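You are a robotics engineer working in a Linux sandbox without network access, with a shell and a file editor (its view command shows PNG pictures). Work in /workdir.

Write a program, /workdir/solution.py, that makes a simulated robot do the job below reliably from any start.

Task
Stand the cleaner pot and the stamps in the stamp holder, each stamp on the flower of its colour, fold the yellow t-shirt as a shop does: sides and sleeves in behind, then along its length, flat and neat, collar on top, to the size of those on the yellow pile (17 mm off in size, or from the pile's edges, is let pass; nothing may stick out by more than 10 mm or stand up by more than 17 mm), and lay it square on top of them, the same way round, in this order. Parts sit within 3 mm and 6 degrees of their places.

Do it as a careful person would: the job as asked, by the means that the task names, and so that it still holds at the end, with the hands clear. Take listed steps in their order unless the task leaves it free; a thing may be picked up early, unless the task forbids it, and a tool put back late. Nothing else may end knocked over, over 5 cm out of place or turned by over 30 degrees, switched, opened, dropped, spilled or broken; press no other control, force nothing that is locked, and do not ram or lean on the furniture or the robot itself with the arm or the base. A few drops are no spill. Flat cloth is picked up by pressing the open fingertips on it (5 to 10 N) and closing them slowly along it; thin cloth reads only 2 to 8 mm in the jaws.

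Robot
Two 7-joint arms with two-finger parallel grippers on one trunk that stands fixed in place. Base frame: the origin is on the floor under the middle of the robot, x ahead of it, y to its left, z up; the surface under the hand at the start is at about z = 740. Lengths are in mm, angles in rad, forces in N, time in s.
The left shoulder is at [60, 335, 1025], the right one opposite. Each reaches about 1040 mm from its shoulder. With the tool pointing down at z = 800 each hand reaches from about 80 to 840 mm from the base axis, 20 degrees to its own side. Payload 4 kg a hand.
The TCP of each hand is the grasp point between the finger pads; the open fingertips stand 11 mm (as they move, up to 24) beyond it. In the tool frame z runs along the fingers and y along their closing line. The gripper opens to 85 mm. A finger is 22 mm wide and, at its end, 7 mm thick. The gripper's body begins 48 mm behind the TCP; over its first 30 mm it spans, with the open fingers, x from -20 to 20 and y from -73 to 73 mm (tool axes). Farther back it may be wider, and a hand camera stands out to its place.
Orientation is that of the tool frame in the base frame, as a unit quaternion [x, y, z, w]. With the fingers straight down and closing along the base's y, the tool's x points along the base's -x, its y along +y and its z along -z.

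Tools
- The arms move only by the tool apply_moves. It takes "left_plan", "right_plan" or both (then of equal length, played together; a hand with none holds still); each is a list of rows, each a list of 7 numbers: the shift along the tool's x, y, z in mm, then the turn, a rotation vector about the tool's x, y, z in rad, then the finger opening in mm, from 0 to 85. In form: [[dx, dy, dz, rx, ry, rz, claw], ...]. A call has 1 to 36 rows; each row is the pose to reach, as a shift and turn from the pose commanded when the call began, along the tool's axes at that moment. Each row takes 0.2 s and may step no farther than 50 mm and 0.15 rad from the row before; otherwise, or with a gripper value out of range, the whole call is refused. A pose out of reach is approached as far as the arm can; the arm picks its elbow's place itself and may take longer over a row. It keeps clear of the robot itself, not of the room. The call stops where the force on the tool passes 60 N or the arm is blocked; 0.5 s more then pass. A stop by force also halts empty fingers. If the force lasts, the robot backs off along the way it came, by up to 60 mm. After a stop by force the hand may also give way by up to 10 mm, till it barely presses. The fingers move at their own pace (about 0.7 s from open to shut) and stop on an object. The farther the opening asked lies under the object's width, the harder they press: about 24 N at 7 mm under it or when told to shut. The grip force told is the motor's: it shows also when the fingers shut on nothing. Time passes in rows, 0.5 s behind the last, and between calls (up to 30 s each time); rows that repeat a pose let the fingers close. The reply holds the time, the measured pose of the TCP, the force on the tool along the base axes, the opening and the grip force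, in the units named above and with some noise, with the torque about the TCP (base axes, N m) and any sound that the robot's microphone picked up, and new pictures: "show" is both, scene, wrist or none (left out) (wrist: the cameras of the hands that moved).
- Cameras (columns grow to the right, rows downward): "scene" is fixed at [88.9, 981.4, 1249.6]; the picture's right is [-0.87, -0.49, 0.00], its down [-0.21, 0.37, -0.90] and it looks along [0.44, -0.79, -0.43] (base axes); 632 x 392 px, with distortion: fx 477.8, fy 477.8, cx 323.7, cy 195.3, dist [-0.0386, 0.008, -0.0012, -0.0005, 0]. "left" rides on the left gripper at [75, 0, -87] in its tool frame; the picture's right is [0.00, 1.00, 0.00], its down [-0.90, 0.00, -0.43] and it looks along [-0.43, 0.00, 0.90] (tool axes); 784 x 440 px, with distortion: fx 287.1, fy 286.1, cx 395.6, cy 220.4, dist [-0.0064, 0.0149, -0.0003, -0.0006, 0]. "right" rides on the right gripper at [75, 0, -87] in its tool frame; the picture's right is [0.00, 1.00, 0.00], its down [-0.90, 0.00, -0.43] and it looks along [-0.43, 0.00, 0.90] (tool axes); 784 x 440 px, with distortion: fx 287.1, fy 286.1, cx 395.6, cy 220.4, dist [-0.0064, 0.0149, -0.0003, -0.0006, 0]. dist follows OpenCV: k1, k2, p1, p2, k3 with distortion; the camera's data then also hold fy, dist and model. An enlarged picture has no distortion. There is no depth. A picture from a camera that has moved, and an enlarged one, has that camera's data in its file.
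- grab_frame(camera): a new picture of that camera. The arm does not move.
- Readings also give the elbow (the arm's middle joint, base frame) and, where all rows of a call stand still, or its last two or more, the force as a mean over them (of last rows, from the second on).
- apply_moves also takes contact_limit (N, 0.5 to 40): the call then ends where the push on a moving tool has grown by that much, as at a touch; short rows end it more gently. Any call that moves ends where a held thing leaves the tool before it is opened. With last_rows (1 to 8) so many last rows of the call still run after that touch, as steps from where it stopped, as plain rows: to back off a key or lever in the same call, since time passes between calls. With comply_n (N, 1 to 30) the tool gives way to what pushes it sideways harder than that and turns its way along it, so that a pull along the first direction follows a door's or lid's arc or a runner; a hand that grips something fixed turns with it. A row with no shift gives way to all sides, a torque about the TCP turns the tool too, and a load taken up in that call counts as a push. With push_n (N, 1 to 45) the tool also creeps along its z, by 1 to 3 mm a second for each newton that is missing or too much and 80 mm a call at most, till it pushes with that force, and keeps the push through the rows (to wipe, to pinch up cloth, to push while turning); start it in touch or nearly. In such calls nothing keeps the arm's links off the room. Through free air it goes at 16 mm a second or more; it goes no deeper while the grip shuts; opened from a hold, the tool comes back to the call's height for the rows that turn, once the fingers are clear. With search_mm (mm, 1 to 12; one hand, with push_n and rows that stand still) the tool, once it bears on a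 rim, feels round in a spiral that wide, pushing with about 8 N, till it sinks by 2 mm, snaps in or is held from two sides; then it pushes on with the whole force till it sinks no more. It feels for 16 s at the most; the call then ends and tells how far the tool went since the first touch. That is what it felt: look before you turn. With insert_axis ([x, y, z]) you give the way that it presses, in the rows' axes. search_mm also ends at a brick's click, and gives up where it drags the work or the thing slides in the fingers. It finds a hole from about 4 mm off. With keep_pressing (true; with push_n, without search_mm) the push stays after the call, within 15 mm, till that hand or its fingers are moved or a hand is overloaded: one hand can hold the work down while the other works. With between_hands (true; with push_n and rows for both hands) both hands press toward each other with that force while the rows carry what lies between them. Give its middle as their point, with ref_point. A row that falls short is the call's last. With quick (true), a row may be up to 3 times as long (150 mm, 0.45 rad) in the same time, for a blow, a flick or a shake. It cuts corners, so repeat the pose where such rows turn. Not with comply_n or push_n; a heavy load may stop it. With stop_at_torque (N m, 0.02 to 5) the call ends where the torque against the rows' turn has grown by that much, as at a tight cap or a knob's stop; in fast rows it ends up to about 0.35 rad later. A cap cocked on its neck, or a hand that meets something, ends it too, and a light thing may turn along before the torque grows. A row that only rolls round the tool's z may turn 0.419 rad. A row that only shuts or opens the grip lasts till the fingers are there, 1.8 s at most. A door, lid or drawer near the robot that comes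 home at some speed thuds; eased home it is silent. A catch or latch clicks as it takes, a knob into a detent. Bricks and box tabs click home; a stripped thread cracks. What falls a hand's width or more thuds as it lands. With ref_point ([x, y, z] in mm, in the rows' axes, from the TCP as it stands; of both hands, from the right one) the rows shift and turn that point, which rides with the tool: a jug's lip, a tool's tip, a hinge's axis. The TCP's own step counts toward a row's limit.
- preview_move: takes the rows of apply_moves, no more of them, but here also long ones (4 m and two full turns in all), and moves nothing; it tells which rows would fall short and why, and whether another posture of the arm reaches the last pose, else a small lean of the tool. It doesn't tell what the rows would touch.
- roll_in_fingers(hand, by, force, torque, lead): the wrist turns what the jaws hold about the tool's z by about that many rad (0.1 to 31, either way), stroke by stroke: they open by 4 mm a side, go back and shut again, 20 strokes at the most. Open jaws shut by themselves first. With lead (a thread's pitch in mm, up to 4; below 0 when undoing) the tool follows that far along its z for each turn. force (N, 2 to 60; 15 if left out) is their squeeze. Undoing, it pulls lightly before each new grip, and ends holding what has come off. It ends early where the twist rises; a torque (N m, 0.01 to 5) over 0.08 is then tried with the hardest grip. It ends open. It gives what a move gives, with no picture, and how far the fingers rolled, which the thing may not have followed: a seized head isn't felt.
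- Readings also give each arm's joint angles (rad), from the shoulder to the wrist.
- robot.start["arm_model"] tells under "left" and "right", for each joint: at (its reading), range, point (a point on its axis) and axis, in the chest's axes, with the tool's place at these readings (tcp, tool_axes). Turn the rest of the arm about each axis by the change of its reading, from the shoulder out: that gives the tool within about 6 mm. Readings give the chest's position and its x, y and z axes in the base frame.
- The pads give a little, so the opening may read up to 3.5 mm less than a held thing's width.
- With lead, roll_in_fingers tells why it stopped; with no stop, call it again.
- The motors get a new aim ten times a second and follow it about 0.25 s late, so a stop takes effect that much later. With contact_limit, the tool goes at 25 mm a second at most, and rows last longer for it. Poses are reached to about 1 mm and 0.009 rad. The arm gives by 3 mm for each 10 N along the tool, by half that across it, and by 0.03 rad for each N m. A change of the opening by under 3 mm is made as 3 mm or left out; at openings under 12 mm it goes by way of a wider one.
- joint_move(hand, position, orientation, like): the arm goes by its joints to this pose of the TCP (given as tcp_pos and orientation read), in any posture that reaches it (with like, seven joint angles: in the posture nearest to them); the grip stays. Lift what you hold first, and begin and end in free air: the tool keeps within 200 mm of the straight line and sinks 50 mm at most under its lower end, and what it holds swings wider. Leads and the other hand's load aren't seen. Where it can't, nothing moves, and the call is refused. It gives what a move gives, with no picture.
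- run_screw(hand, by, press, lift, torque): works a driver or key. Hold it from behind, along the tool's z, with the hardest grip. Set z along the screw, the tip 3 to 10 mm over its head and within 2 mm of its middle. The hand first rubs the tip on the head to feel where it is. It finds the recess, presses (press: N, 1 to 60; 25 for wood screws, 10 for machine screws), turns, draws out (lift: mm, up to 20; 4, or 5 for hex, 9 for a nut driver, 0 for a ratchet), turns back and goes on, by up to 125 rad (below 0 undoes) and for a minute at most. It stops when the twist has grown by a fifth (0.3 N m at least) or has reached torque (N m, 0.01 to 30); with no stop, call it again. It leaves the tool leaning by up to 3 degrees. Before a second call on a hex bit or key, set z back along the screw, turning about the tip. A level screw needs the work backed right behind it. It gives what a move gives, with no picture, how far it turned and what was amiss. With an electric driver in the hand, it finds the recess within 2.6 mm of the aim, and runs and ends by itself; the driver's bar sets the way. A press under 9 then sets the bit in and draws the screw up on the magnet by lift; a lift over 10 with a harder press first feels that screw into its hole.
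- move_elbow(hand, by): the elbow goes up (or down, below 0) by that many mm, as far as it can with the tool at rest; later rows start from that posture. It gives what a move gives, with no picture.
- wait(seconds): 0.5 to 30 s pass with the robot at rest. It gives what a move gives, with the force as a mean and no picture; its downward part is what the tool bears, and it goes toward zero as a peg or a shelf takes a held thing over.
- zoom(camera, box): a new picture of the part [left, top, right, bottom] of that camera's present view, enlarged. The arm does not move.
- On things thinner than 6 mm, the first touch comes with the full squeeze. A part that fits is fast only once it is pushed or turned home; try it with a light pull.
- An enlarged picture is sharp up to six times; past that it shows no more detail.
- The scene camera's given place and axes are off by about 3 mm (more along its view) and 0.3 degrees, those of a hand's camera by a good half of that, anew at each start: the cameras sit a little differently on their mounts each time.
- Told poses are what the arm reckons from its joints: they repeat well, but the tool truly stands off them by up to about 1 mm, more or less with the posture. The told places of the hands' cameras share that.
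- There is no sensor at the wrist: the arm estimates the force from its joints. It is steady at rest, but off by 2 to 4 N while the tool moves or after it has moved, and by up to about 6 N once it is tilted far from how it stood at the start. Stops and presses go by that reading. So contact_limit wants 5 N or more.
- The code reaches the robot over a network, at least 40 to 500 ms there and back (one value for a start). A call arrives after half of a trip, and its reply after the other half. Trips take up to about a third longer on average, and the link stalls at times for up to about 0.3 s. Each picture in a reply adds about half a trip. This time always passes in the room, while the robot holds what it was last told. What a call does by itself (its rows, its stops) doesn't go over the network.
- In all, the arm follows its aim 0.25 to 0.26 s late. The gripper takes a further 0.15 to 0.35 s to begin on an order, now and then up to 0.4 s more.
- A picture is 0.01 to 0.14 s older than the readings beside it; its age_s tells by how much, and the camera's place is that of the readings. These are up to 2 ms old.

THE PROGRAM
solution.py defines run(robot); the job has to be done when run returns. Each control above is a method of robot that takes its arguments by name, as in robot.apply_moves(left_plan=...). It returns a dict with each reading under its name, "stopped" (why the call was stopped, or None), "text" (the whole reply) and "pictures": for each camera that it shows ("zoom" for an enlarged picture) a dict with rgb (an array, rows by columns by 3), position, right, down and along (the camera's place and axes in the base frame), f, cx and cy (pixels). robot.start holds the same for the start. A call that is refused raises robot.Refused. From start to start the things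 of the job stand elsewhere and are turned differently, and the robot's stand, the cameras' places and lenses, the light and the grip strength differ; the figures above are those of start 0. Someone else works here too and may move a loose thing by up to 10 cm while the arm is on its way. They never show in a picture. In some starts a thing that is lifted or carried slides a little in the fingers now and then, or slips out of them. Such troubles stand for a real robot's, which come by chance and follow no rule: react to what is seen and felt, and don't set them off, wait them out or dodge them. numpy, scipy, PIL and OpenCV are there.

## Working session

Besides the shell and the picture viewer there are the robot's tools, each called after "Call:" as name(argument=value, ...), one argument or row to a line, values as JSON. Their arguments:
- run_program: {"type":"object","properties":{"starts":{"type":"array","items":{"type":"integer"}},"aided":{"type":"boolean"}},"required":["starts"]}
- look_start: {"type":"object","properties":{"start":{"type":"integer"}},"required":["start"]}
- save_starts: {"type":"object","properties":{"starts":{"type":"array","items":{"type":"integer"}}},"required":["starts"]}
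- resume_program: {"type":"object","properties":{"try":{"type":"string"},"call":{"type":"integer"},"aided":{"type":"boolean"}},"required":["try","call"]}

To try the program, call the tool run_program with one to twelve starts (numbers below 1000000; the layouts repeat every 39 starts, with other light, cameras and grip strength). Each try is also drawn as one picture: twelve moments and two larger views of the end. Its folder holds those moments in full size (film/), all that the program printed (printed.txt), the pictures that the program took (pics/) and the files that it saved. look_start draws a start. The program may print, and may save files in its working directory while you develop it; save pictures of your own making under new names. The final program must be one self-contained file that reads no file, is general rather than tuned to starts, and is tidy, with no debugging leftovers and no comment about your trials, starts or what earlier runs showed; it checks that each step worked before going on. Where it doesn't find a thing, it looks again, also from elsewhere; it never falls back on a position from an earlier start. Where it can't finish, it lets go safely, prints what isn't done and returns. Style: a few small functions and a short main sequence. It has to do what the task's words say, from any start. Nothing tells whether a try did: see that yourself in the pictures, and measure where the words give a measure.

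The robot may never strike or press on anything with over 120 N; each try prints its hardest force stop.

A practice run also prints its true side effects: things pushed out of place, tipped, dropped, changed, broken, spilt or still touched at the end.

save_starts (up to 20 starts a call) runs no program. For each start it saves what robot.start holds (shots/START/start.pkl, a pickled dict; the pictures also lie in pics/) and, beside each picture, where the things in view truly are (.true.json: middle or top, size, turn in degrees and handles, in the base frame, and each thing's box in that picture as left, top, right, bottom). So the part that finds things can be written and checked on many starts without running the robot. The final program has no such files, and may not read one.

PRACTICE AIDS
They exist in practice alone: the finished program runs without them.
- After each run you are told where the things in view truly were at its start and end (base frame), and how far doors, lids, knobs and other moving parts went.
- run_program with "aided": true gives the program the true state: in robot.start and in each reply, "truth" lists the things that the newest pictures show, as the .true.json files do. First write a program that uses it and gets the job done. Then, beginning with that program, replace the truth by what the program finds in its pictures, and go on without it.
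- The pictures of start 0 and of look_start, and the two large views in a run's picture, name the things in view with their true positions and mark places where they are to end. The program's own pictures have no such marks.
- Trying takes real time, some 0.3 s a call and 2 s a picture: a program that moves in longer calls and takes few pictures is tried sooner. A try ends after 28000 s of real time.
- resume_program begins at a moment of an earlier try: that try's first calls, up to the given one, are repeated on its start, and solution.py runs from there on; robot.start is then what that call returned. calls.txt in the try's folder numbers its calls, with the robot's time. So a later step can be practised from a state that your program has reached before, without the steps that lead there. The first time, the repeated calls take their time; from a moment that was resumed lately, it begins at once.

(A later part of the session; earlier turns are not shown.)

```bash
cd /workdir && cat dev/task2.py && cat dev/wrap.py dev/var.py
```

```text
FIRST_FOLD, WIDTH, LENGTH = 99, 186, 220
P = dict(wipe2=24, wipe=20, splay=25, lean4=40, z4=22, open4=26, wipe4=12, tilt4=55, drag=45)


def find_pile(rig):
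    for distance in (360, 420, 300):
        rough = rig.search(["right"], spot_pile, "yellow pile", (540, 400, 540))
        pile = fit_pile(rig.view("right", rough(), distance), rough)
        if pile:
            return pile
    raise Undone("the yellow pile cannot be made out")


def find_shirt(rig):
    """The place of the spread t-shirt: the middle of its hem, heading for the collar."""
    for hand in ("right", "left", "right"):
        rough = rig.search([hand], fit_shirt, "t-shirt", (600, 20, 600))
        shirt = fit_shirt(rig.view(hand, rough(-15), 600), rough)
        if shirt:
            return shirt.moved(SHIRT[0, 0])
    raise Undone("the t-shirt does not lie spread out")


def measure(rig, hand, place, length, across, pile, height=6):
    """Looks down on the cloth that runs ahead from a place."""
    middle = place.moved(length / 2, np.mean(across), height)
    cam = rig.view(hand, middle(), 1.35 * np.ptp(across) + 30)
    return Cloth(cloth_points(Plan(cam, middle, (length / 2 + 50, np.ptp(across) / 2 + 30), 1), pile), place)


def follow(rig, path):
    return rig.go({h: [poses[h] for poses in path] for h in path[0]})


def pinch(rig, grips, inward=None, least=1.5, force=7, over=8):
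    """Presses the open fingertips on the cloth and closes them; at an edge, the inner finger stays where it is. Lets go if it holds too little."""
    rig.travel(**{h: rig.arms[h].eased(backed(p, 80)) for h, p in grips.items()})
    if rig.go({h: [backed(p, over + by) for by in (30, 10, 0)] for h, p in grips.items()}):
        plans = {}
        for h, p in grips.items():
            sweep = np.sign(rig.in_tool(h, inward[h])[1]) * np.linalg.norm(inward[h]) if inward else 0
            closing = [(p[6] - w, w if w >= 12 else 0) for w in np.r_[np.arange(p[6] - 4, 0, -4), 0, 0, 0]]
            plans[h + "_plan"] = [[0, sweep * shut / 2, 0, 0, 0, 0, float(w)] for shut, w in [(0, p[6])] * (4 + over // 5) + closing]
        rig.claw.update(dict.fromkeys(grips, 0))
        if not rig.play(push_n=force, **plans):
            rig.go({h: [rig.at(h)] * 2 for h in grips})
        if holds(rig, grips, least):
            return True
    let_go(rig, grips, 26)
    return False


def holds(rig, hands, least):
    return all(least <= rig.width(h) < 14 for h in hands)


def let_go(rig, hands, opening=18, wipe=None):
    """Opens the fingers and draws them off the cloth, sideways first by the wipe, which strokes a pinched edge flat."""
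    at = {h: raised(rig.at(h), claw=opening) for h in hands}
    off = {h: rig.arms[h].eased(moved(p, wipe[h] if wipe else 0)) for h, p in at.items()}
    rig.go({h: [at[h], backed((at[h] + p) / 2, 1), backed(p, 6), backed(p, 25), rig.arms[h].eased(raised(backed(p, 25), 50))] for h, p in off.items()})


def swing(rig, ends, rises, n=14):
    """Takes the hands over an arc to their end poses."""
    starts = {h: rig.at(h) for h in ends}

    def on_arc(h, t):
        a, b = starts[h], ends[h]
        return np.r_[a[:3] + (b - a)[:3] * (1 - np.cos(np.pi * t)) / 2 + rises[h] * np.sin(np.pi * t) * Z, (a + (b - a) * ease(1.3 * t))[3:6], 0]
    return follow(rig, [{h: rig.arms[h].eased(on_arc(h, t)) for h in ends} for t in steps(n)])


def between(a, b, t):
    return Place(a() + (b() - a()) * t, a.angle + (b.angle - a.angle) * t)


def bar(rig, middle, lean=0, claw=0, way=None):
    """Poses for the hands at the two ends of the t-shirt's length, closing across it."""
    along, tilt = heading(middle.angle), lean * heading(middle.angle + 90)
    right = rig.arms["right"].eased(pose(middle(182), middle.angle + 180, claw, tilt), way)
    ahead = right[3:5] @ along[:2]
    aside = np.clip(ahead, max(ahead - 25, 0), max(ahead - 25, 28)) * along
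    return dict(left=rig.arms["left"].eased(pose(middle(-182), middle.angle + 180, claw, tilt + aside), way), right=right)


def lay_face_down(rig, line, body, strip):
    """Lifts the t-shirt, held along its first fold, till it hangs, and lays it out face down with that side and sleeve on its back."""
    a, b = line.moved(0, 60 * body, 385), strip.moved(214, 275, 385)
    path = [bar(rig, between(a, b, s).moved(0, 60 * body * (ease(t) - 1), 381 * (ease(0.1 + 0.9 * t) - 1)), 35 * s)
            for t, s in zip(steps(26) * 26 / 12, ease(steps(26) * 1.25 - 0.25))]
    down = [(275, 385)] * 3 + [(277, 367), (275, 353), (267, 340), (249, 325), (224, 305)] + [(224 - 295 * t, 305 - 289 * t) for t in steps(12)] + [(-91, 12)]
    follow(rig, path + [bar(rig, strip.moved(214, v, z), 35) for v, z in down])
    let_go(rig, HANDS)


def turn_over(rig, strip):
    for _ in range(3):
        line = find_shirt(rig).moved(216, FIRST_FOLD)
        if pinch(rig, bar(rig, line, claw=30, way=heading(line.angle))):
            return lay_face_down(rig, line, -1, strip)
    raise Undone("the t-shirt cannot be picked up")


def lay_again(rig, cloth, strip):
    """Takes the t-shirt up by its first fold, so that it hangs out smooth, and lays it out anew."""
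    rear = cloth.corner(-1, -1)[0]
    a, b = (strip(u, cloth.span(1, u)[0] + 12) for u in (rear + 30, rear + 385))
    line = Place((a + b) / 2 + 4 * heading(strip.angle), bearing(b - a))
    if pinch(rig, bar(rig, line, claw=40, way=heading(line.angle)), dict.fromkeys(HANDS, heading(line.angle + 90)), over=14):
        lay_face_down(rig, line.moved(0, 16), 1, strip)


def lies_flat(cloth):
    """Whether the t-shirt lies with one side folded and the other spread out."""
    near, hem, cuff = cloth.corner(-1, -1), cloth.corner(-1, 1), cloth.corner(0.27, 0.96)
    widths = [np.ptp(cloth.span(1, near[0] + u)) for u in (25, 110, 200)]
    return np.abs(np.r_[hem - near - (0, 255), cuff - near - (330, 340)]).max() < 25 and np.ptp(widths) < 14


def is_strip(cloth):
    """Whether the cloth is a straight strip as wide as the shirts on the pile."""
    edges = np.array([cloth.span(1, u) for u in np.linspace(15, cloth.span(0)[1] - 45, 12)])
    return np.abs(edges - (-WIDTH / 2, WIDTH / 2)).max() < 9


def fold_side(rig, cloth):
    """Folds the far side and its sleeve over, by the corners of the hem and the cuff."""
    strip, back = cloth.place, -heading(cloth.place.angle + 90)
    corners = cloth.corner(-1, 1) + (16, -3), cloth.corner(0.27, 0.96) - (2, 9)
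    grips, ends, rises = {}, {}, {}
    for h, (u, v), yaw, claw, bend, z in zip(HANDS, corners, (strip.angle + 180, strip.angle + 344), (36, 36), (24, 34), (12, 18)):
        near = cloth.span(1, u)[0]
        grips[h] = rig.arms[h].eased(pose(strip(u, v), yaw, claw), heading(yaw + 180))
        ends[h] = pose(strip(u, 2 * (near + WIDTH) + bend - v + claw / 2 - 18, z), yaw, 0, -40 * back)
        rises[h] = 0.8 * (v - near - WIDTH)
    if not pinch(rig, grips, dict.fromkeys(HANDS, back)):
        return False
    swing(rig, ends, rises)
    let_go(rig, HANDS, wipe=dict.fromkeys(HANDS, P["wipe2"] * back))
    return True


def fold_sides(rig, strip, pile):
    turn_over(rig, strip)
    for _ in range(4):
        cloth = measure(rig, "right", strip, 450, (-110, 260), pile)
        if lies_flat(cloth):
            if not fold_side(rig, cloth):
                continue
            cloth = measure(rig, "right", strip, 450, (-125, 125), pile)
            if is_strip(cloth.squared()):
                return cloth.squared()
        lay_again(rig, cloth, strip)
    raise Undone("the t-shirt's sides are not folded neatly")


def fold_length(rig, cloth, attempt):
    """Folds the collar end over onto the hem, by the edges of the shoulders; each attempt takes a deeper bite."""
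    strip, collar, claw = cloth.place, cloth.span(0)[1], 40 + 4 * attempt
    grips, ends, inward = {}, {}, {}
    for h, v, splay in (("right", 75, 0), ("left", -70, P["splay"])):
        inward[h], across = -heading(strip.angle - splay), heading(strip.angle - splay + 90)
        tip = strip(cloth.span(0, v - 7 * (h == "left"), 4)[1], v, 3) + (8 + 4 * attempt) * inward[h]
        lean = max(0, grips["right"][3]) + 9 if grips else 0
        grips[h] = rig.arms[h].eased(pose(tip, strip.angle + 270 - splay, claw, (4 + 2 * attempt) * inward[h] + lean * across), across)
        u, v = strip.local(tip + claw / 2 * inward[h])
        lean = max(0, ends["right"][3]) + 16 if ends else 0
        ends[h] = rig.arms[h].eased(pose(strip(2 * (collar - LENGTH) - 37 - u, v, 22), strip.angle + 270 + splay, 0, (lean, 5)))
    if not pinch(rig, grips, inward, 2, 10, 15):
        return False
    swing(rig, ends, dict.fromkeys(HANDS, 80), 18)
    let_go(rig, HANDS, 24, dict.fromkeys(HANDS, -P["wipe"] * heading(strip.angle)))
    return True


def corner_grip(arm, cloth, hem):
    """A pose for pinching all layers at a side of the collar end; the fingers point inward as far as the arm allows."""
    packet, side = cloth.place, arm.side
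    front, inward = heading(packet.angle), -side * heading(packet.angle + 90)
    u = min(cloth.corner(1, side)[0], hem) - 20
    tip = packet(u, cloth.span(1, u)[int(side > 0)] - side * 26, 4)
    return arm.easiest(pose(tip, packet.angle + 180, 64, roll * inward + lean * front) for limit in (16, 24, 32, 45) for roll in range(12, -4, -3) for lean in TILTS[:2 * limit:3])


def stack(rig, cloth, hem, pile):
    """Lifts the folded t-shirt by the sides of its collar end and draws it onto the pile; the right hand goes on alone where the left cannot follow."""
    packet = cloth.place
    if not pinch(rig, {h: corner_grip(arm, cloth, packet.local(hem)[0]) for h, arm in rig.arms.items()}, None, 5, 12, 30):
        return False
    held = {h: packet.local(rig.at(h)[:3]) + (0, 3 * arm.side) for h, arm in rig.arms.items()}
    hang = np.mean([u for u, _ in held.values()])

    def hands(fold, u, z, slope=0.0):
        front, left = heading(fold.angle), heading(fold.angle + 90)
        tips = {h: fold(u + (at - hang) * np.cos(slope), v, z + (at - hang) * np.sin(slope)) for h, (at, v) in held.items()}
        return {h: arm.eased(pose(tips[h], fold.angle + 180, 0, (12 + (P["lean4"] - 12) * np.sin(slope)) * front - 14 * arm.side * left)) for h, arm in rig.arms.items()}
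    goals = [pile.moved(-LENGTH / 2 - 4 - 0.67 * short, 0.74 * short) for short in range(0, 100, 5)]
    goal = next((g for g in goals if np.hypot(*hands(g, hang, 22)["left"][3:5]) < P["tilt4"]), goals[-1])
    a, b, upright = packet.moved(15, 0, hang + 80), goal.moved(-10, 0, hang + 45), np.pi / 2
    path = [hands(packet, 15 + (hang - 10) * np.cos(t), 10 + (hang + 70) * np.sin(t), t) for t in steps(9) * upright]
    path += [hands(between(a, b, t), 0, 0, upright) for t in np.r_[ease(steps(20)), 1, 1]]
    down = [hands(goal, -10 + (hang + 10 - P["drag"]) * t, hang + 45 - (hang + 15) * t, upright * (1 - t)) for t in steps(12)]
    down += [hands(goal, hang - P["drag"] * (1 - t), 30 + (P["z4"] - 30) * t) for t in steps(6)]
    outward = {h: P["wipe4"] * arm.side * heading(goal.angle + 90) for h, arm in rig.arms.items()}
    if follow(rig, path) and follow(rig, down) and goal is not goals[0]:
        let_go(rig, ["left"], P["open4"], outward)
        rig.go({"right": hands(goals[0], hang, P["z4"])["right"]}, step=8)
    let_go(rig, [h for h in HANDS if rig.claw[h] == 0], P["open4"], outward)
    return True


def fold_shirt(rig, holder):
    edge, pile = rig.search(["right"], spot_edge, "table's edge", (540, 400, 540)), find_pile(rig)
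    room = holder(0, -92)[1] - 52, pile()[1] + 585
    strip = Place((max(480, edge + 130), min(room[0], max(room[1], 190)), TABLE), -90)
    cloth = fold_sides(rig, strip, pile)
    for attempt in range(4):
        if fold_length(rig, cloth, attempt):
            break
        cloth = measure(rig, "right", strip, 450, (-125, 125), pile).squared()
    else:
        raise Undone("the t-shirt is not folded along its length")
    for attempt in range(4):
        if stack(rig, measure(rig, "left", cloth.place.moved(200, turn=180), LENGTH, (-125, 125), pile, 12).squared(), cloth.place(), pile):
            break
    else:
        raise Undone("the t-shirt is not on the pile")
    rig.view("right", pile(), 380, pile.angle + 180)


def run(robot):
    rig = Rig(robot)
    try:
        for hand, arm in rig.arms.items():
            rig.jump(hand, arm.parked)
        fold_shirt(rig, fill_holder(rig))
    except Undone as undone:
        print("Not done:", undone)
    rig.travel()


# ---- dev wrapper
import time, pickle, inspect, functools
np.set_printoptions(precision=1, suppress=True, linewidth=220)
T0 = time.time(); _p = print; _log = open('log.txt', 'w'); REC = []; G = {}
def print(*a, **k):
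    if str(a[0]).startswith('Not done'): _p(*a)
    _p(*a, file=_log); _log.flush()
KEY = {(400, 541): 0, (552, 621): 1, (398, 452): 2, (386, 388): 3, (401, 403): 4, (333, 562): 5, (352, 396): 6, (336, 517): 7, (444, 577): 8, (433, 594): 9, (376, 505): 10, (349, 375): 11, (464, 371): 12, (514, 565): 13, (415, 442): 14, (444, 487): 15, (379, 442): 16, (468, 467): 17, (503, 541): 18, (480, 456): 19, (457, 510): 20, (379, 431): 21, (307, 425): 22, (536, 365): 23, (520, 453): 24, (426, 487): 25, (304, 340): 26, (409, 368): 27, (493, 490): 28, (313, 452): 29, (482, 420): 30, (515, 540): 31, (413, 539): 32, (472, 506): 33, (330, 434): 34, (410, 354): 35, (416, 332): 36, (567, 612): 37, (372, 547): 38}
def layout(robot):
    t = next((t for t in robot.start.get('truth') or [] if t['name'].startswith('red')), None)
    return KEY[min(KEY, key=lambda k: np.linalg.norm(np.array(k) - t['centre'][:2]))] if t else -1
def short(x):
    if isinstance(x, Place): return f'P({x.origin[0]:.1f},{x.origin[1]:.1f},{x.origin[2]:.0f},{x.angle:.1f})'
    if isinstance(x, Thing): return x.name
    if isinstance(x, Cloth):
        if x.span(1)[1] < 180: x = x.squared()
        r, f = x.span(0)
        return f'Cloth {short(x.place)} area {len(x.uv)} u {r:.0f}..{f:.0f} v ' + ' '.join('%.0f:%.0f..%.0f' % (u, *x.span(1, u)) for u in np.linspace(r + 15, f - 45, 5)) + ' ends ' + ' '.join('%d:%.0f..%.0f' % (v, *x.span(0, v, 4)) for v in (-74, 0, 74))
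    if isinstance(x, (tuple, list)): return '(' + ' '.join(map(short, x)) + ')'
    if isinstance(x, dict): return '{cam}' if 'rgb' in x else '{' + ' '.join(f'{k}:{short(v)}' for k, v in x.items()) + '}'
    if isinstance(x, (float, np.floating)): return f'{x:.2f}'
    return '' if isinstance(x, (Rig, Holder)) else str(x)
def stage(): return '/'.join(f.function for f in inspect.stack(0)[::-1] if f.function in STAGES)
def traced(name, owner=None, args=False, after=None):
    f = getattr(owner, name) if owner else globals()[name]
    @functools.wraps(f)
    def g(*a, **k):
        r = f(*a, **k); rig = G['rig']
        print(f"[{rig.read['time']:.0f}s {time.time()-T0:.0f}r #{G['n']}] {name}", short(a) if args else '', '->', short(r), after(rig, *a) if after else '')
        return r
    setattr(owner, name, g) if owner else globals().__setitem__(name, g)
STAGES = ('find_pile', 'find_shirt', 'measure', 'stack', 'search', 'held_place', 'pick', 'insert', 'find', 'fold_shirt', 'bring_nearer', 'inspect_holder', 'inspect_pile')
class Spy:
    def __init__(s, robot): s.r = robot; s.start = robot.start; s.Refused = robot.Refused
    def __getattr__(s, name):
        def call(**k):
            G['n'] += 1
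            try: r = getattr(s.r, name)(**k)
            except s.Refused as e: print('  !! refused', f"#{G['n']}", name, stage(), str(e)[:200]); raise
            if r.get('truth'): G['truth'] = r['truth']
            odd = [l[:230] for l in r['text'].split('\n') if 'out of reach' in l]
            if (r.get('stopped') and 'contact_limit' not in k) or odd: print('  !!', f"#{G['n']}", name, stage(), r.get('stopped'), odd, r['left_elbow'], r['right_elbow'], r['left_tcp_pos'], r['right_tcp_pos'])
            return r
        return call
_look = Rig.look
def look(self, hand, centre=None, radius=None):
    cam = _look(self, hand, centre, radius)
    REC.append(dict(tag=stage(), n=G['n'], hand=hand, cam=cam, truth=G.pop('truth', None), at=self.at(hand), width=self.width(hand))); G['last'] = REC[-1]
    pickle.dump(REC[-1], open('rec.pkl', 'ab'))
    return cam
Rig.look = look
_init = Rig.__init__
def init(self, robot): _init(self, robot); G['rig'] = self
Rig.__init__ = init
def true_of(word, full=False):
    t = next((t for t in G['last']['truth'] or [] if t['name'].startswith(word)), None)
    return t and (t if full else [t[k] for k in (('top_z',) if 'corners' in t else ('centre', 'yaw', 'tilt'))])
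def snap(rig, c, r=300, word=''):
    cam = rig.robot.start['pictures']['scene']; m = project(cam, c); k = r * cam["f"] / np.linalg.norm(np.asarray(c) - cam["position"]); h, w = cam["rgb"].shape[:2]
    z = rig.robot.zoom(camera="scene", box=[int(max(0, m[0] - k)), int(max(0, m[1] - k * .62)), int(min(w, m[0] + k)), int(min(h, m[1] + k * .62))])
    T = G.pop('truth', None); pickle.dump(dict(tag='snap', n=G['n'], cam=z['pictures']['zoom'], truth=T), open('rec.pkl', 'ab'))
    if word and not any(t['name'].startswith(word) for t in T or []): rig.robot.grab_frame(camera='left'); T = G.pop('truth', None)
    return next((t for t in T or [] if t['name'].startswith(word)), None)
hands_of = lambda rig, *a: ' '.join(f'{h[0]}{rig.at(h)[:6]} w{rig.width(h)}' for h in HANDS)
traced('fit', Thing, after=lambda rig, t, *a: (t.name, true_of('cleaner' if t.is_pot else t.name)))
traced('refit', Holder, after=lambda rig, h, *a: (short(h.place), round(rig.nearer['left'], 1), true_of('stamp holder')))
traced('search', Rig); traced('lower', after=lambda rig, r, h, p, a: ((rig.at(h) - p)[:6], rig.width(h)))
for n in ('insert', 'bring_nearer', 'find_shirt', 'lies_flat', 'is_strip', 'lay_again', 'held_place'): traced(n)
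traced('find_pile', after=lambda *a: true_of('folded')); traced('measure', after=lambda *a: true_of('yellow'))
_pinch = pinch
def pinch(rig, grips, *a, **k): G['grips'] = grips; return _pinch(rig, grips, *a, **k)
traced('holds', after=lambda rig, *a: ' '.join(f'{h[0]} aim{p[3:]} got{(rig.at(h) - p)[:3]} w{rig.width(h)} elb{np.array(rig.read[h + "_elbow"]).astype(int)}' for h, p in G['grips'].items()))
traced('follow', after=hands_of); 
_stack = stack
def stack(rig, cloth, hem, pile):
    global follow
    f = follow
    def g(rig, path):
        r = f(rig, path)
        t = snap(rig, pile(-100, 0, 90) if len(path) > 20 else pile(0, 0, 20), 220, 'yellow')
        if t: print('hang' if len(path) > 20 else 'laid', pile.local(t['corners']).ravel(), np.array(t['corners'])[:, 2], [pile.local(rig.at(h)[:3]) for h in HANDS])
        if len(path) <= 20: rig.look('left'); rig.look('right')
        return r
    follow = g; r = _stack(rig, cloth, hem, pile); follow = f; G['pile'] = pile
    return r
_run = run
def run(robot):
    G['n'] = 0; pickle.dump(dict(robot.start), open('start.pkl', 'wb')); n = layout(robot); P.update(VAR.get(n, {})); print('layout', n, P)
    _run(Spy(robot))
    if 'pile' in G:
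        pile = G['pile']; t = true_of('yellow', True); snap(G['rig'], pile(), 170)
        if t: print('onpile', pile.local(t['corners']).ravel(), 'hem', pile.local(t['own_corners'][:2]).ravel(), 'neck', pile.local(t['neck']), t['top_z'], true_of('folded'))
VAR = {n: dict(wipe2=(24, 34)[i % 2], tilt4=(55, 45)[i % 2], **dict(zip(('z4', 'open4', 'wipe4'), ((22, 26, 12), (32, 44, 0), (28, 40, 12))[(i + i // 6) % 3]))) for i, n in enumerate((0, 5, 7, 2, 13, 15, 23, 24, 37, 31, 12, 27))}
```

```bash
cd /workdir && cat dev/vis.py
```

```text
TABLE_COLOUR = np.array([95, 120, 145]) / 255
HUES = dict(red=1, orange=24, green=133, blue=220, purple=268, pink=329)
VIVID = dict(red=(0.4, 0.25), orange=(0.62, 0.38), green=(0.25, 0.15), blue=(0.5, 0.3), purple=(0.25, 0.15), pink=(0.15, 0.1))


class Place:
    """A point and a heading: u runs along the heading, v to its left."""

    def __init__(self, origin, angle=0.0):
        self.origin, self.angle = np.array(origin, float), float(angle)

    def __call__(self, u=0.0, v=0.0, z=0.0):
        return self.origin + np.multiply.outer(u, heading(self.angle)) + np.multiply.outer(v, heading(self.angle + 90)) + np.multiply.outer(z, Z)

    def local(self, points):
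        return (np.asarray(points) - self.origin) @ np.stack([heading(self.angle), heading(self.angle + 90)], 1)

    def moved(self, u=0.0, v=0.0, z=0.0, turn=0.0):
        return Place(self(u, v, z), self.angle + turn)


def box(length, width):
    return np.array([(1, 1), (1, -1), (-1, -1), (-1, 1)]) * (length / 2, width / 2)


def disc(radius):
    return radius * np.array([heading(a)[:2] for a in range(0, 360, 15)])


def solid(*slices):
    return np.vstack([np.c_[shape, np.full(len(shape), z)] for z, shape in slices])


def white_balance(rgb):
    """Gains that give the table, the bluest large thing in view, its usual colour."""
    pixels = rgb[:len(rgb) * 4 // 7].reshape(-1, 3) + 4.0
    pixels = pixels[pixels.sum(1) > 130]
    blueness = pixels[:, 2] / pixels[:, 0]
    return TABLE_COLOUR / np.median(pixels[blueness > np.percentile(blueness, 70)], 0)


def exposed(rgb, gain):
    """The gains scaled so that the table has its usual brightness in this picture."""
    colours = Colours((rgb[::4, ::4] * gain).astype(np.float32))
    return gain * TABLE_COLOUR[2] / np.median(colours.val[colours.bare]) if colours.bare.mean() > 0.03 else gain


def sample(cam, pixels):
    return cv2.remap(cam["rgb"].astype(np.float32), pixels.astype(np.float32), None, cv2.INTER_LINEAR) * cam["gain"].astype(np.float32)


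class Colours:
    def __init__(self, rgb):
        self.hue, self.sat, self.val = np.moveaxis(cv2.cvtColor(rgb, cv2.COLOR_RGB2HSV), -1, 0)
        self.bare = self.near(211, 24) & (self.sat > 0.2) & (self.sat < 0.5) & (self.val > 0.2)
        self.yellow = self.near(50, 13) & (self.sat > 0.33)
        self.brown = self.near(18, 22) & (self.sat > 0.2) & (self.val < 0.55)

    def near(self, hue, within):
        return np.abs(wrap(self.hue - hue)) < within

    def coloured(self, name):
        vivid = (self.sat > VIVID[name][0]) | (self.sat * self.val > VIVID[name][1])
        return self.near(HUES[name] + (8 if name == "blue" else 0), 12 if name in ("red", "orange", "blue") else 22) & vivid & (self.val > 0.2)


class Plan(Colours):
    """A picture laid flat on the level plane through a place; rows run along its u, columns along its v."""

    def __init__(self, cam, place, half, grain):
        self.place, self.grain = place, grain
        self.u, self.v = np.meshgrid(*(np.arange(-h, h + grain / 2, grain) for h in half), indexing="ij")
        points = place(self.u, self.v)
        pixels = project(cam, points)
        rays = (points - cam["position"]) @ np.stack([cam["right"], cam["down"], cam["along"]], 1)
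        between_fingers = (np.abs(rays[..., 0]) < (cam["claw"] / 270 - 0.01) * rays[..., 2]) & (rays[..., 1] < 0.5 * rays[..., 2])
        self.seen = np.all((pixels >= 0) & (pixels <= np.array(cam["rgb"].shape[1::-1]) - 1), -1) & ((rays[..., 1] < 0.13 * rays[..., 2]) | between_fingers)
        self.rgb = sample(cam, pixels) * self.seen[..., None]
        super().__init__(self.rgb)

    def cloth(self):
        printed = np.any([self.coloured(c) for c in HUES], 0) | self.near(HUES["blue"] + 8, 10)
        return self.yellow & (self.val > 0.2) | printed & (self.share(self.yellow, disc(30)) > 0.2)

    def table(self):
        """The table top with all that stands on it."""
        _, parts, sizes, _ = cv2.connectedComponentsWithStats(cv2.morphologyEx(self.bare.astype(np.uint8), cv2.MORPH_OPEN, np.ones((5, 5))))
        sizes = np.r_[0, sizes[1:, cv2.CC_STAT_AREA]]
        points, top = cv2.findNonZero((sizes > 0.15 * sizes.max()).astype(np.uint8)[parts]), np.zeros(parts.shape, np.uint8)
        return top > 0 if points is None else cv2.fillConvexPoly(top, cv2.convexHull(points), 1) > 0

    def share(self, mask, outline, angle=0.0, rim=0.0):
        """For each point, the share of an outline laid there (with rim: of a band around it) that the mask fills."""
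        n = int((np.hypot(*outline.T).max() + rim) / self.grain) + 2
        corners = Place((0, 0, 0), angle)(*outline.T)[:, 1::-1] / self.grain + n
        kernel = cv2.fillPoly(np.zeros((2 * n + 1,) * 2, np.uint8), [np.round(corners * 16).astype(np.int32)], 1, shift=4)
        if rim:
            away = cv2.distanceTransform(1 - kernel, cv2.DIST_L2, 5) * self.grain
            kernel = (away > rim / 2) & (away <= rim)
        return cv2.filter2D(mask.astype(np.float32), -1, kernel.astype(np.float32) / kernel.sum(), borderType=cv2.BORDER_CONSTANT)

    def peak(self, score, angle=0.0):
        i = np.unravel_index(np.argmax(score), score.shape)
        return float(score[i]), self.place.moved(self.u[i], self.v[i], turn=angle)

    def match(self, mask, outline, angles, rim):
        """The place where the mask fills the outline best and least of what lies around it, and a score up to 1."""
        peaks = [self.peak(self.share(mask, outline, a) - self.share(mask, outline, a, rim), a) for a in angles]
        return max(peaks, key=lambda peak: peak[0])


def fit_outline(cam, corners, place, reach, any_height=False):
    """Shifts and turns a convex solid until its outline meets the edges against the table. Gives the share that does."""
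    for span in reach * np.array([1, 1, 0.5, 0.5, 0.25, 0.25]):
        ring = corners[cv2.convexHull(project(cam, place(*corners.T)).astype(np.float32), returnPoints=False).ravel()]
        along = np.r_[0, np.cumsum(np.linalg.norm(np.roll(ring, -1, 0) - ring, axis=1))]
        points, ahead = (np.stack([np.interp(along[-1] * steps(160) + d, along[:-1], c, period=along[-1]) for c in ring.T]) for d in (0, 0.1))
        pixels = project(cam, place(*points))
        normal = (project(cam, place(*ahead)) - pixels)[:, ::-1] * (1, -1)
        normal /= np.linalg.norm(normal, axis=1, keepdims=True)
        scale = cam["f"] / ((place.origin - cam["position"]) @ cam["along"])
        offsets = np.arange(-span * scale - 4, span * scale + 4, 0.5)
        line = cv2.blur(sample(cam, pixels[:, None] + offsets[:, None] * normal[:, None]), (3, 1))
        bare, warm = Colours(line).bare, np.log((line[..., 0] + 0.03) / (line[..., 2] + 0.03))
        if corners is POT:
            edge = np.linalg.norm(line[:, 8:-2] - line[:, 2:-8], axis=2) * bare[:, 10:]
        else:
            edge = (warm[:, 2:-8] - warm[:, 8:-2]) * (warm[:, :-10] > 0.15) * np.where(bare, 0.3, 0.15 * (warm < 0))[:, 10:]
        crest = np.maximum(edge - 0.7 * edge.max(1, keepdims=True), 0) * (np.abs(np.arange(edge.shape[1]) - edge.argmax(1)[:, None]) < 8)
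        miss, found = crest @ offsets[5:-5] / (crest.sum(1) + 1e-9) / scale, edge.max(1) > 0.04
        slopes = np.stack([((project(cam, place.moved(*step)(*points)) - pixels) * normal).sum(1) / scale for step in np.diag([1, 1, any_height, 1])], 1)
        fit = least_squares(lambda x: np.r_[(slopes @ x - miss)[found], 0.05 * x], np.zeros(4), loss="cauchy", f_scale=span / 5)
        place = place.moved(*fit.x)
    return float(np.mean(found & (np.abs(slopes @ fit.x - miss) < 0.8))), place


HOLDER = solid((0, box(190, 184)), (22, box(190, 184)))
BLOCK = solid((0.5, box(31, 39)), (2, box(32, 40)), (15, box(32, 40)), (16, box(30, 38)))
POT = solid((0.5, disc(19.5)), (46, disc(20.5)), (57.5, disc(20.5)))
POT_POCKET, POCKETS, POCKET_FLOOR = (62, 0), [(u, v) for u in (0, -66) for v in (58, 0, -58)], 13


def on_table(place):
    return Place(np.r_[place.origin[:2], TABLE], place.angle)


def whole_table(cam, height, grain):
    return Plan(cam, Place((650, cam["position"][1], TABLE + height)), (500, 600), grain)


def spot_edge(cam):
    """How far ahead the table begins."""
    plan = whole_table(cam, 0, 4)
    return min(plan.place(plan.u, plan.v)[plan.table()][:, 0], default=None)


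def spot_holder(cam):
    plan = whole_table(cam, 20, 4)
    score, place = plan.match(plan.brown & plan.table(), box(190, 184), range(-45, 45, 5), 30)
    return on_table(place) if score > 0.5 else None


def read_labels(cam, place):
    """How plainly the least plain flower shows, the flowers' colours pocket by pocket, and the place."""
    plans = [Plan(cam, place.moved(u, v, POCKET_FLOOR), (12, 12), 0.5) for u, v in POCKETS]
    shares = np.array([[plan.coloured(c).mean() for c in HUES] for plan in plans])
    pockets, colours = linear_sum_assignment(-shares)
    return shares[pockets, colours].min(), [list(HUES)[c] for c in colours], place


def spot_bare_patch(cam, shoulders, holder):
    plan = whole_table(cam, 0, 4)
    points = plan.place(plan.u, plan.v)
    free = (plan.share(plan.bare, disc(48)) > 0.99) & (plan.share(plan.bare | plan.cloth(), disc(72)) > 0.97) & np.any(holder.local(points) < (0, -340), -1)
    farthest = np.max([np.linalg.norm((points - s)[..., :2], axis=-1) for s in shoulders], 0)
    score, place = plan.peak(free * (865 - farthest))
    return place if score > 0 else None


def spot_stamp(cam, colour, holder):
    plan = whole_table(cam, 42, 2)
    knob, there = plan.coloured(colour), holder.local(plan.place(plan.u, plan.v))
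    wood = plan.near(27, 12) & (plan.sat > 0.3)
    alone = (plan.share(plan.bare, disc(30), rim=30) > 0.25) & (plan.share(wood, disc(26)) > 0.1)
    score, place = plan.peak((plan.share(knob, disc(12)) - 0.5 * plan.share(knob, disc(12), rim=18)) * alone * (np.abs(there).max(-1) > 105) * (there[..., 0] < 120))
    return on_table(place) if score > 0.3 else None


def spot_pot(cam, holder, near=None):
    plan = Plan(cam, near.moved(z=55), (80, 80), 1) if near else whole_table(cam, 55, 2)
    lid, there = plan.seen & (plan.sat < 0.19) & (plan.val < 0.5), holder.local(plan.place(plan.u, plan.v))
    alone = (plan.share(plan.bare | plan.yellow, disc(25), rim=36) > 0.4) & ((there[..., 0] < 100) | (there[..., 1] < -300))
    score, place = plan.peak((plan.share(lid, disc(20)) - plan.share(lid, disc(20), rim=20)) * alone * (plan.share(plan.table(), disc(20)) > 0.5))
    return on_table(place) if score > 0.55 else None


def knob_colour(cam, place):
    plan = Plan(cam, place.moved(z=44), (13, 13), 0.5)
    inside = np.hypot(plan.u, plan.v) < 12
    shares = {c: plan.coloured(c)[inside].mean() for c in HUES}
    return max(shares, key=shares.get) if max(shares.values()) > 0.05 else None


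def fit_stamp(cam, near):
    return max((fit_outline(cam, BLOCK, near.moved(turn=a), 10) for a in range(0, 180, 30)), key=lambda fit: fit[0])


SHIRT = np.array([(0, 166), (260, 166), (248, 205), (342, 260), (408, 140), (450, 53), (435, 0)])
SHIRT = np.vstack([SHIRT, SHIRT[-2::-1] * (1, -1)]) - (232, 0)
PILE, PILE_TOP = (229, 189), 35
PRINT = dict(red=(42, 0), pink=(0, 0), orange=(13, 40), blue=(13, -40))


def fit_shirt(cam, near=None):
    plan = Plan(cam, near.moved(z=4), (300, 320), 1.5) if near else whole_table(cam, 4, 5)
    score, place = plan.match(plan.cloth(), SHIRT, np.arange(-5, 5.1, 0.5) if near else range(-180, 180, 6), 24)
    return on_table(place) if score > (0.85 if near else 0.55) else None


def fit_print(plan, angles):
    """The place of the flower print, at its middle flower and heading for the collar, and a score up to 1."""
    flowers = {c: plan.near(HUES[c], 16) & (plan.sat > 0.12) & (plan.share(plan.yellow, disc(45)) > 0.2) for c in PRINT}
    return max((plan.peak(sum(plan.share(flowers[c], disc(19) + at, a) for c, at in PRINT.items()) / len(PRINT), a) for a in angles), key=lambda peak: peak[0])


def spot_pile(cam):
    plan = whole_table(cam, PILE_TOP, 4)
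    score, place = plan.match(plan.cloth(), box(*PILE), range(-90, 90, 6), 30)
    return place if score > 0.55 else None


def fit_pile(cam, near):
    _, rough = fit_print(Plan(cam, near, (170, 170), 2), range(0, 360, 6))
    score, flower = fit_print(Plan(cam, rough, (80, 80), 0.8), np.arange(-6, 6.1, 0.5))
    return Place(flower(71), wrap(flower.angle)) if score > 0.55 else None


def cloth_points(plan, apart=None):
    """The points of the largest piece of cloth in a plan, leaving out the pile at the place apart."""
    mask = plan.cloth()
    if apart:
        mask &= np.any(np.abs(apart.local(plan.place(plan.u, plan.v))) > np.array(PILE) / 2 + 3, -1)
    rims = cv2.findContours(cv2.morphologyEx(mask.astype(np.uint8), cv2.MORPH_OPEN, np.ones((3, 3))), cv2.RETR_EXTERNAL, cv2.CHAIN_APPROX_NONE)[0]
    filled = cv2.drawContours(np.zeros(mask.shape, np.uint8), sorted(rims, key=cv2.contourArea)[-1:], -1, 1, -1) > 0
    if filled.sum() < 5000:
        raise Undone("the t-shirt is not where it was laid")
    return plan.place(plan.u[filled], plan.v[filled])


class Cloth:
    """Points of cloth, one to the square millimetre, measured in the axes of a place."""

    def __init__(self, points, place):
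        self.points, self.place, self.uv = points, place, place.local(points)

    def corner(self, u, v):
        return self.uv[np.argsort(self.uv @ (u, v))[-5:]].mean(0)

    def span(self, axis, at=None, band=8):
        """The least and greatest coordinate along an axis, overall or about where the other one is at."""
        off = np.zeros(len(self.uv)) if at is None else np.abs(self.uv[:, 1 - axis] - at)
        return np.percentile(self.uv[off <= off.min() + band, axis], (0.2, 99.8))

    def squared(self):
        """The same, measured along its middle line from the middle of its rear edge."""
        rear, front = self.span(0)
        stations = np.linspace(rear + 25, front - 50, 8)
        slope, offset = np.polyfit(stations, [self.span(1, u).mean() for u in stations], 1)
        middle = self.place.moved(0, offset, turn=np.degrees(np.arctan(slope)))
        return Cloth(self.points, middle.moved(Cloth(self.points, middle).span(0, 0, 70)[0]))
```

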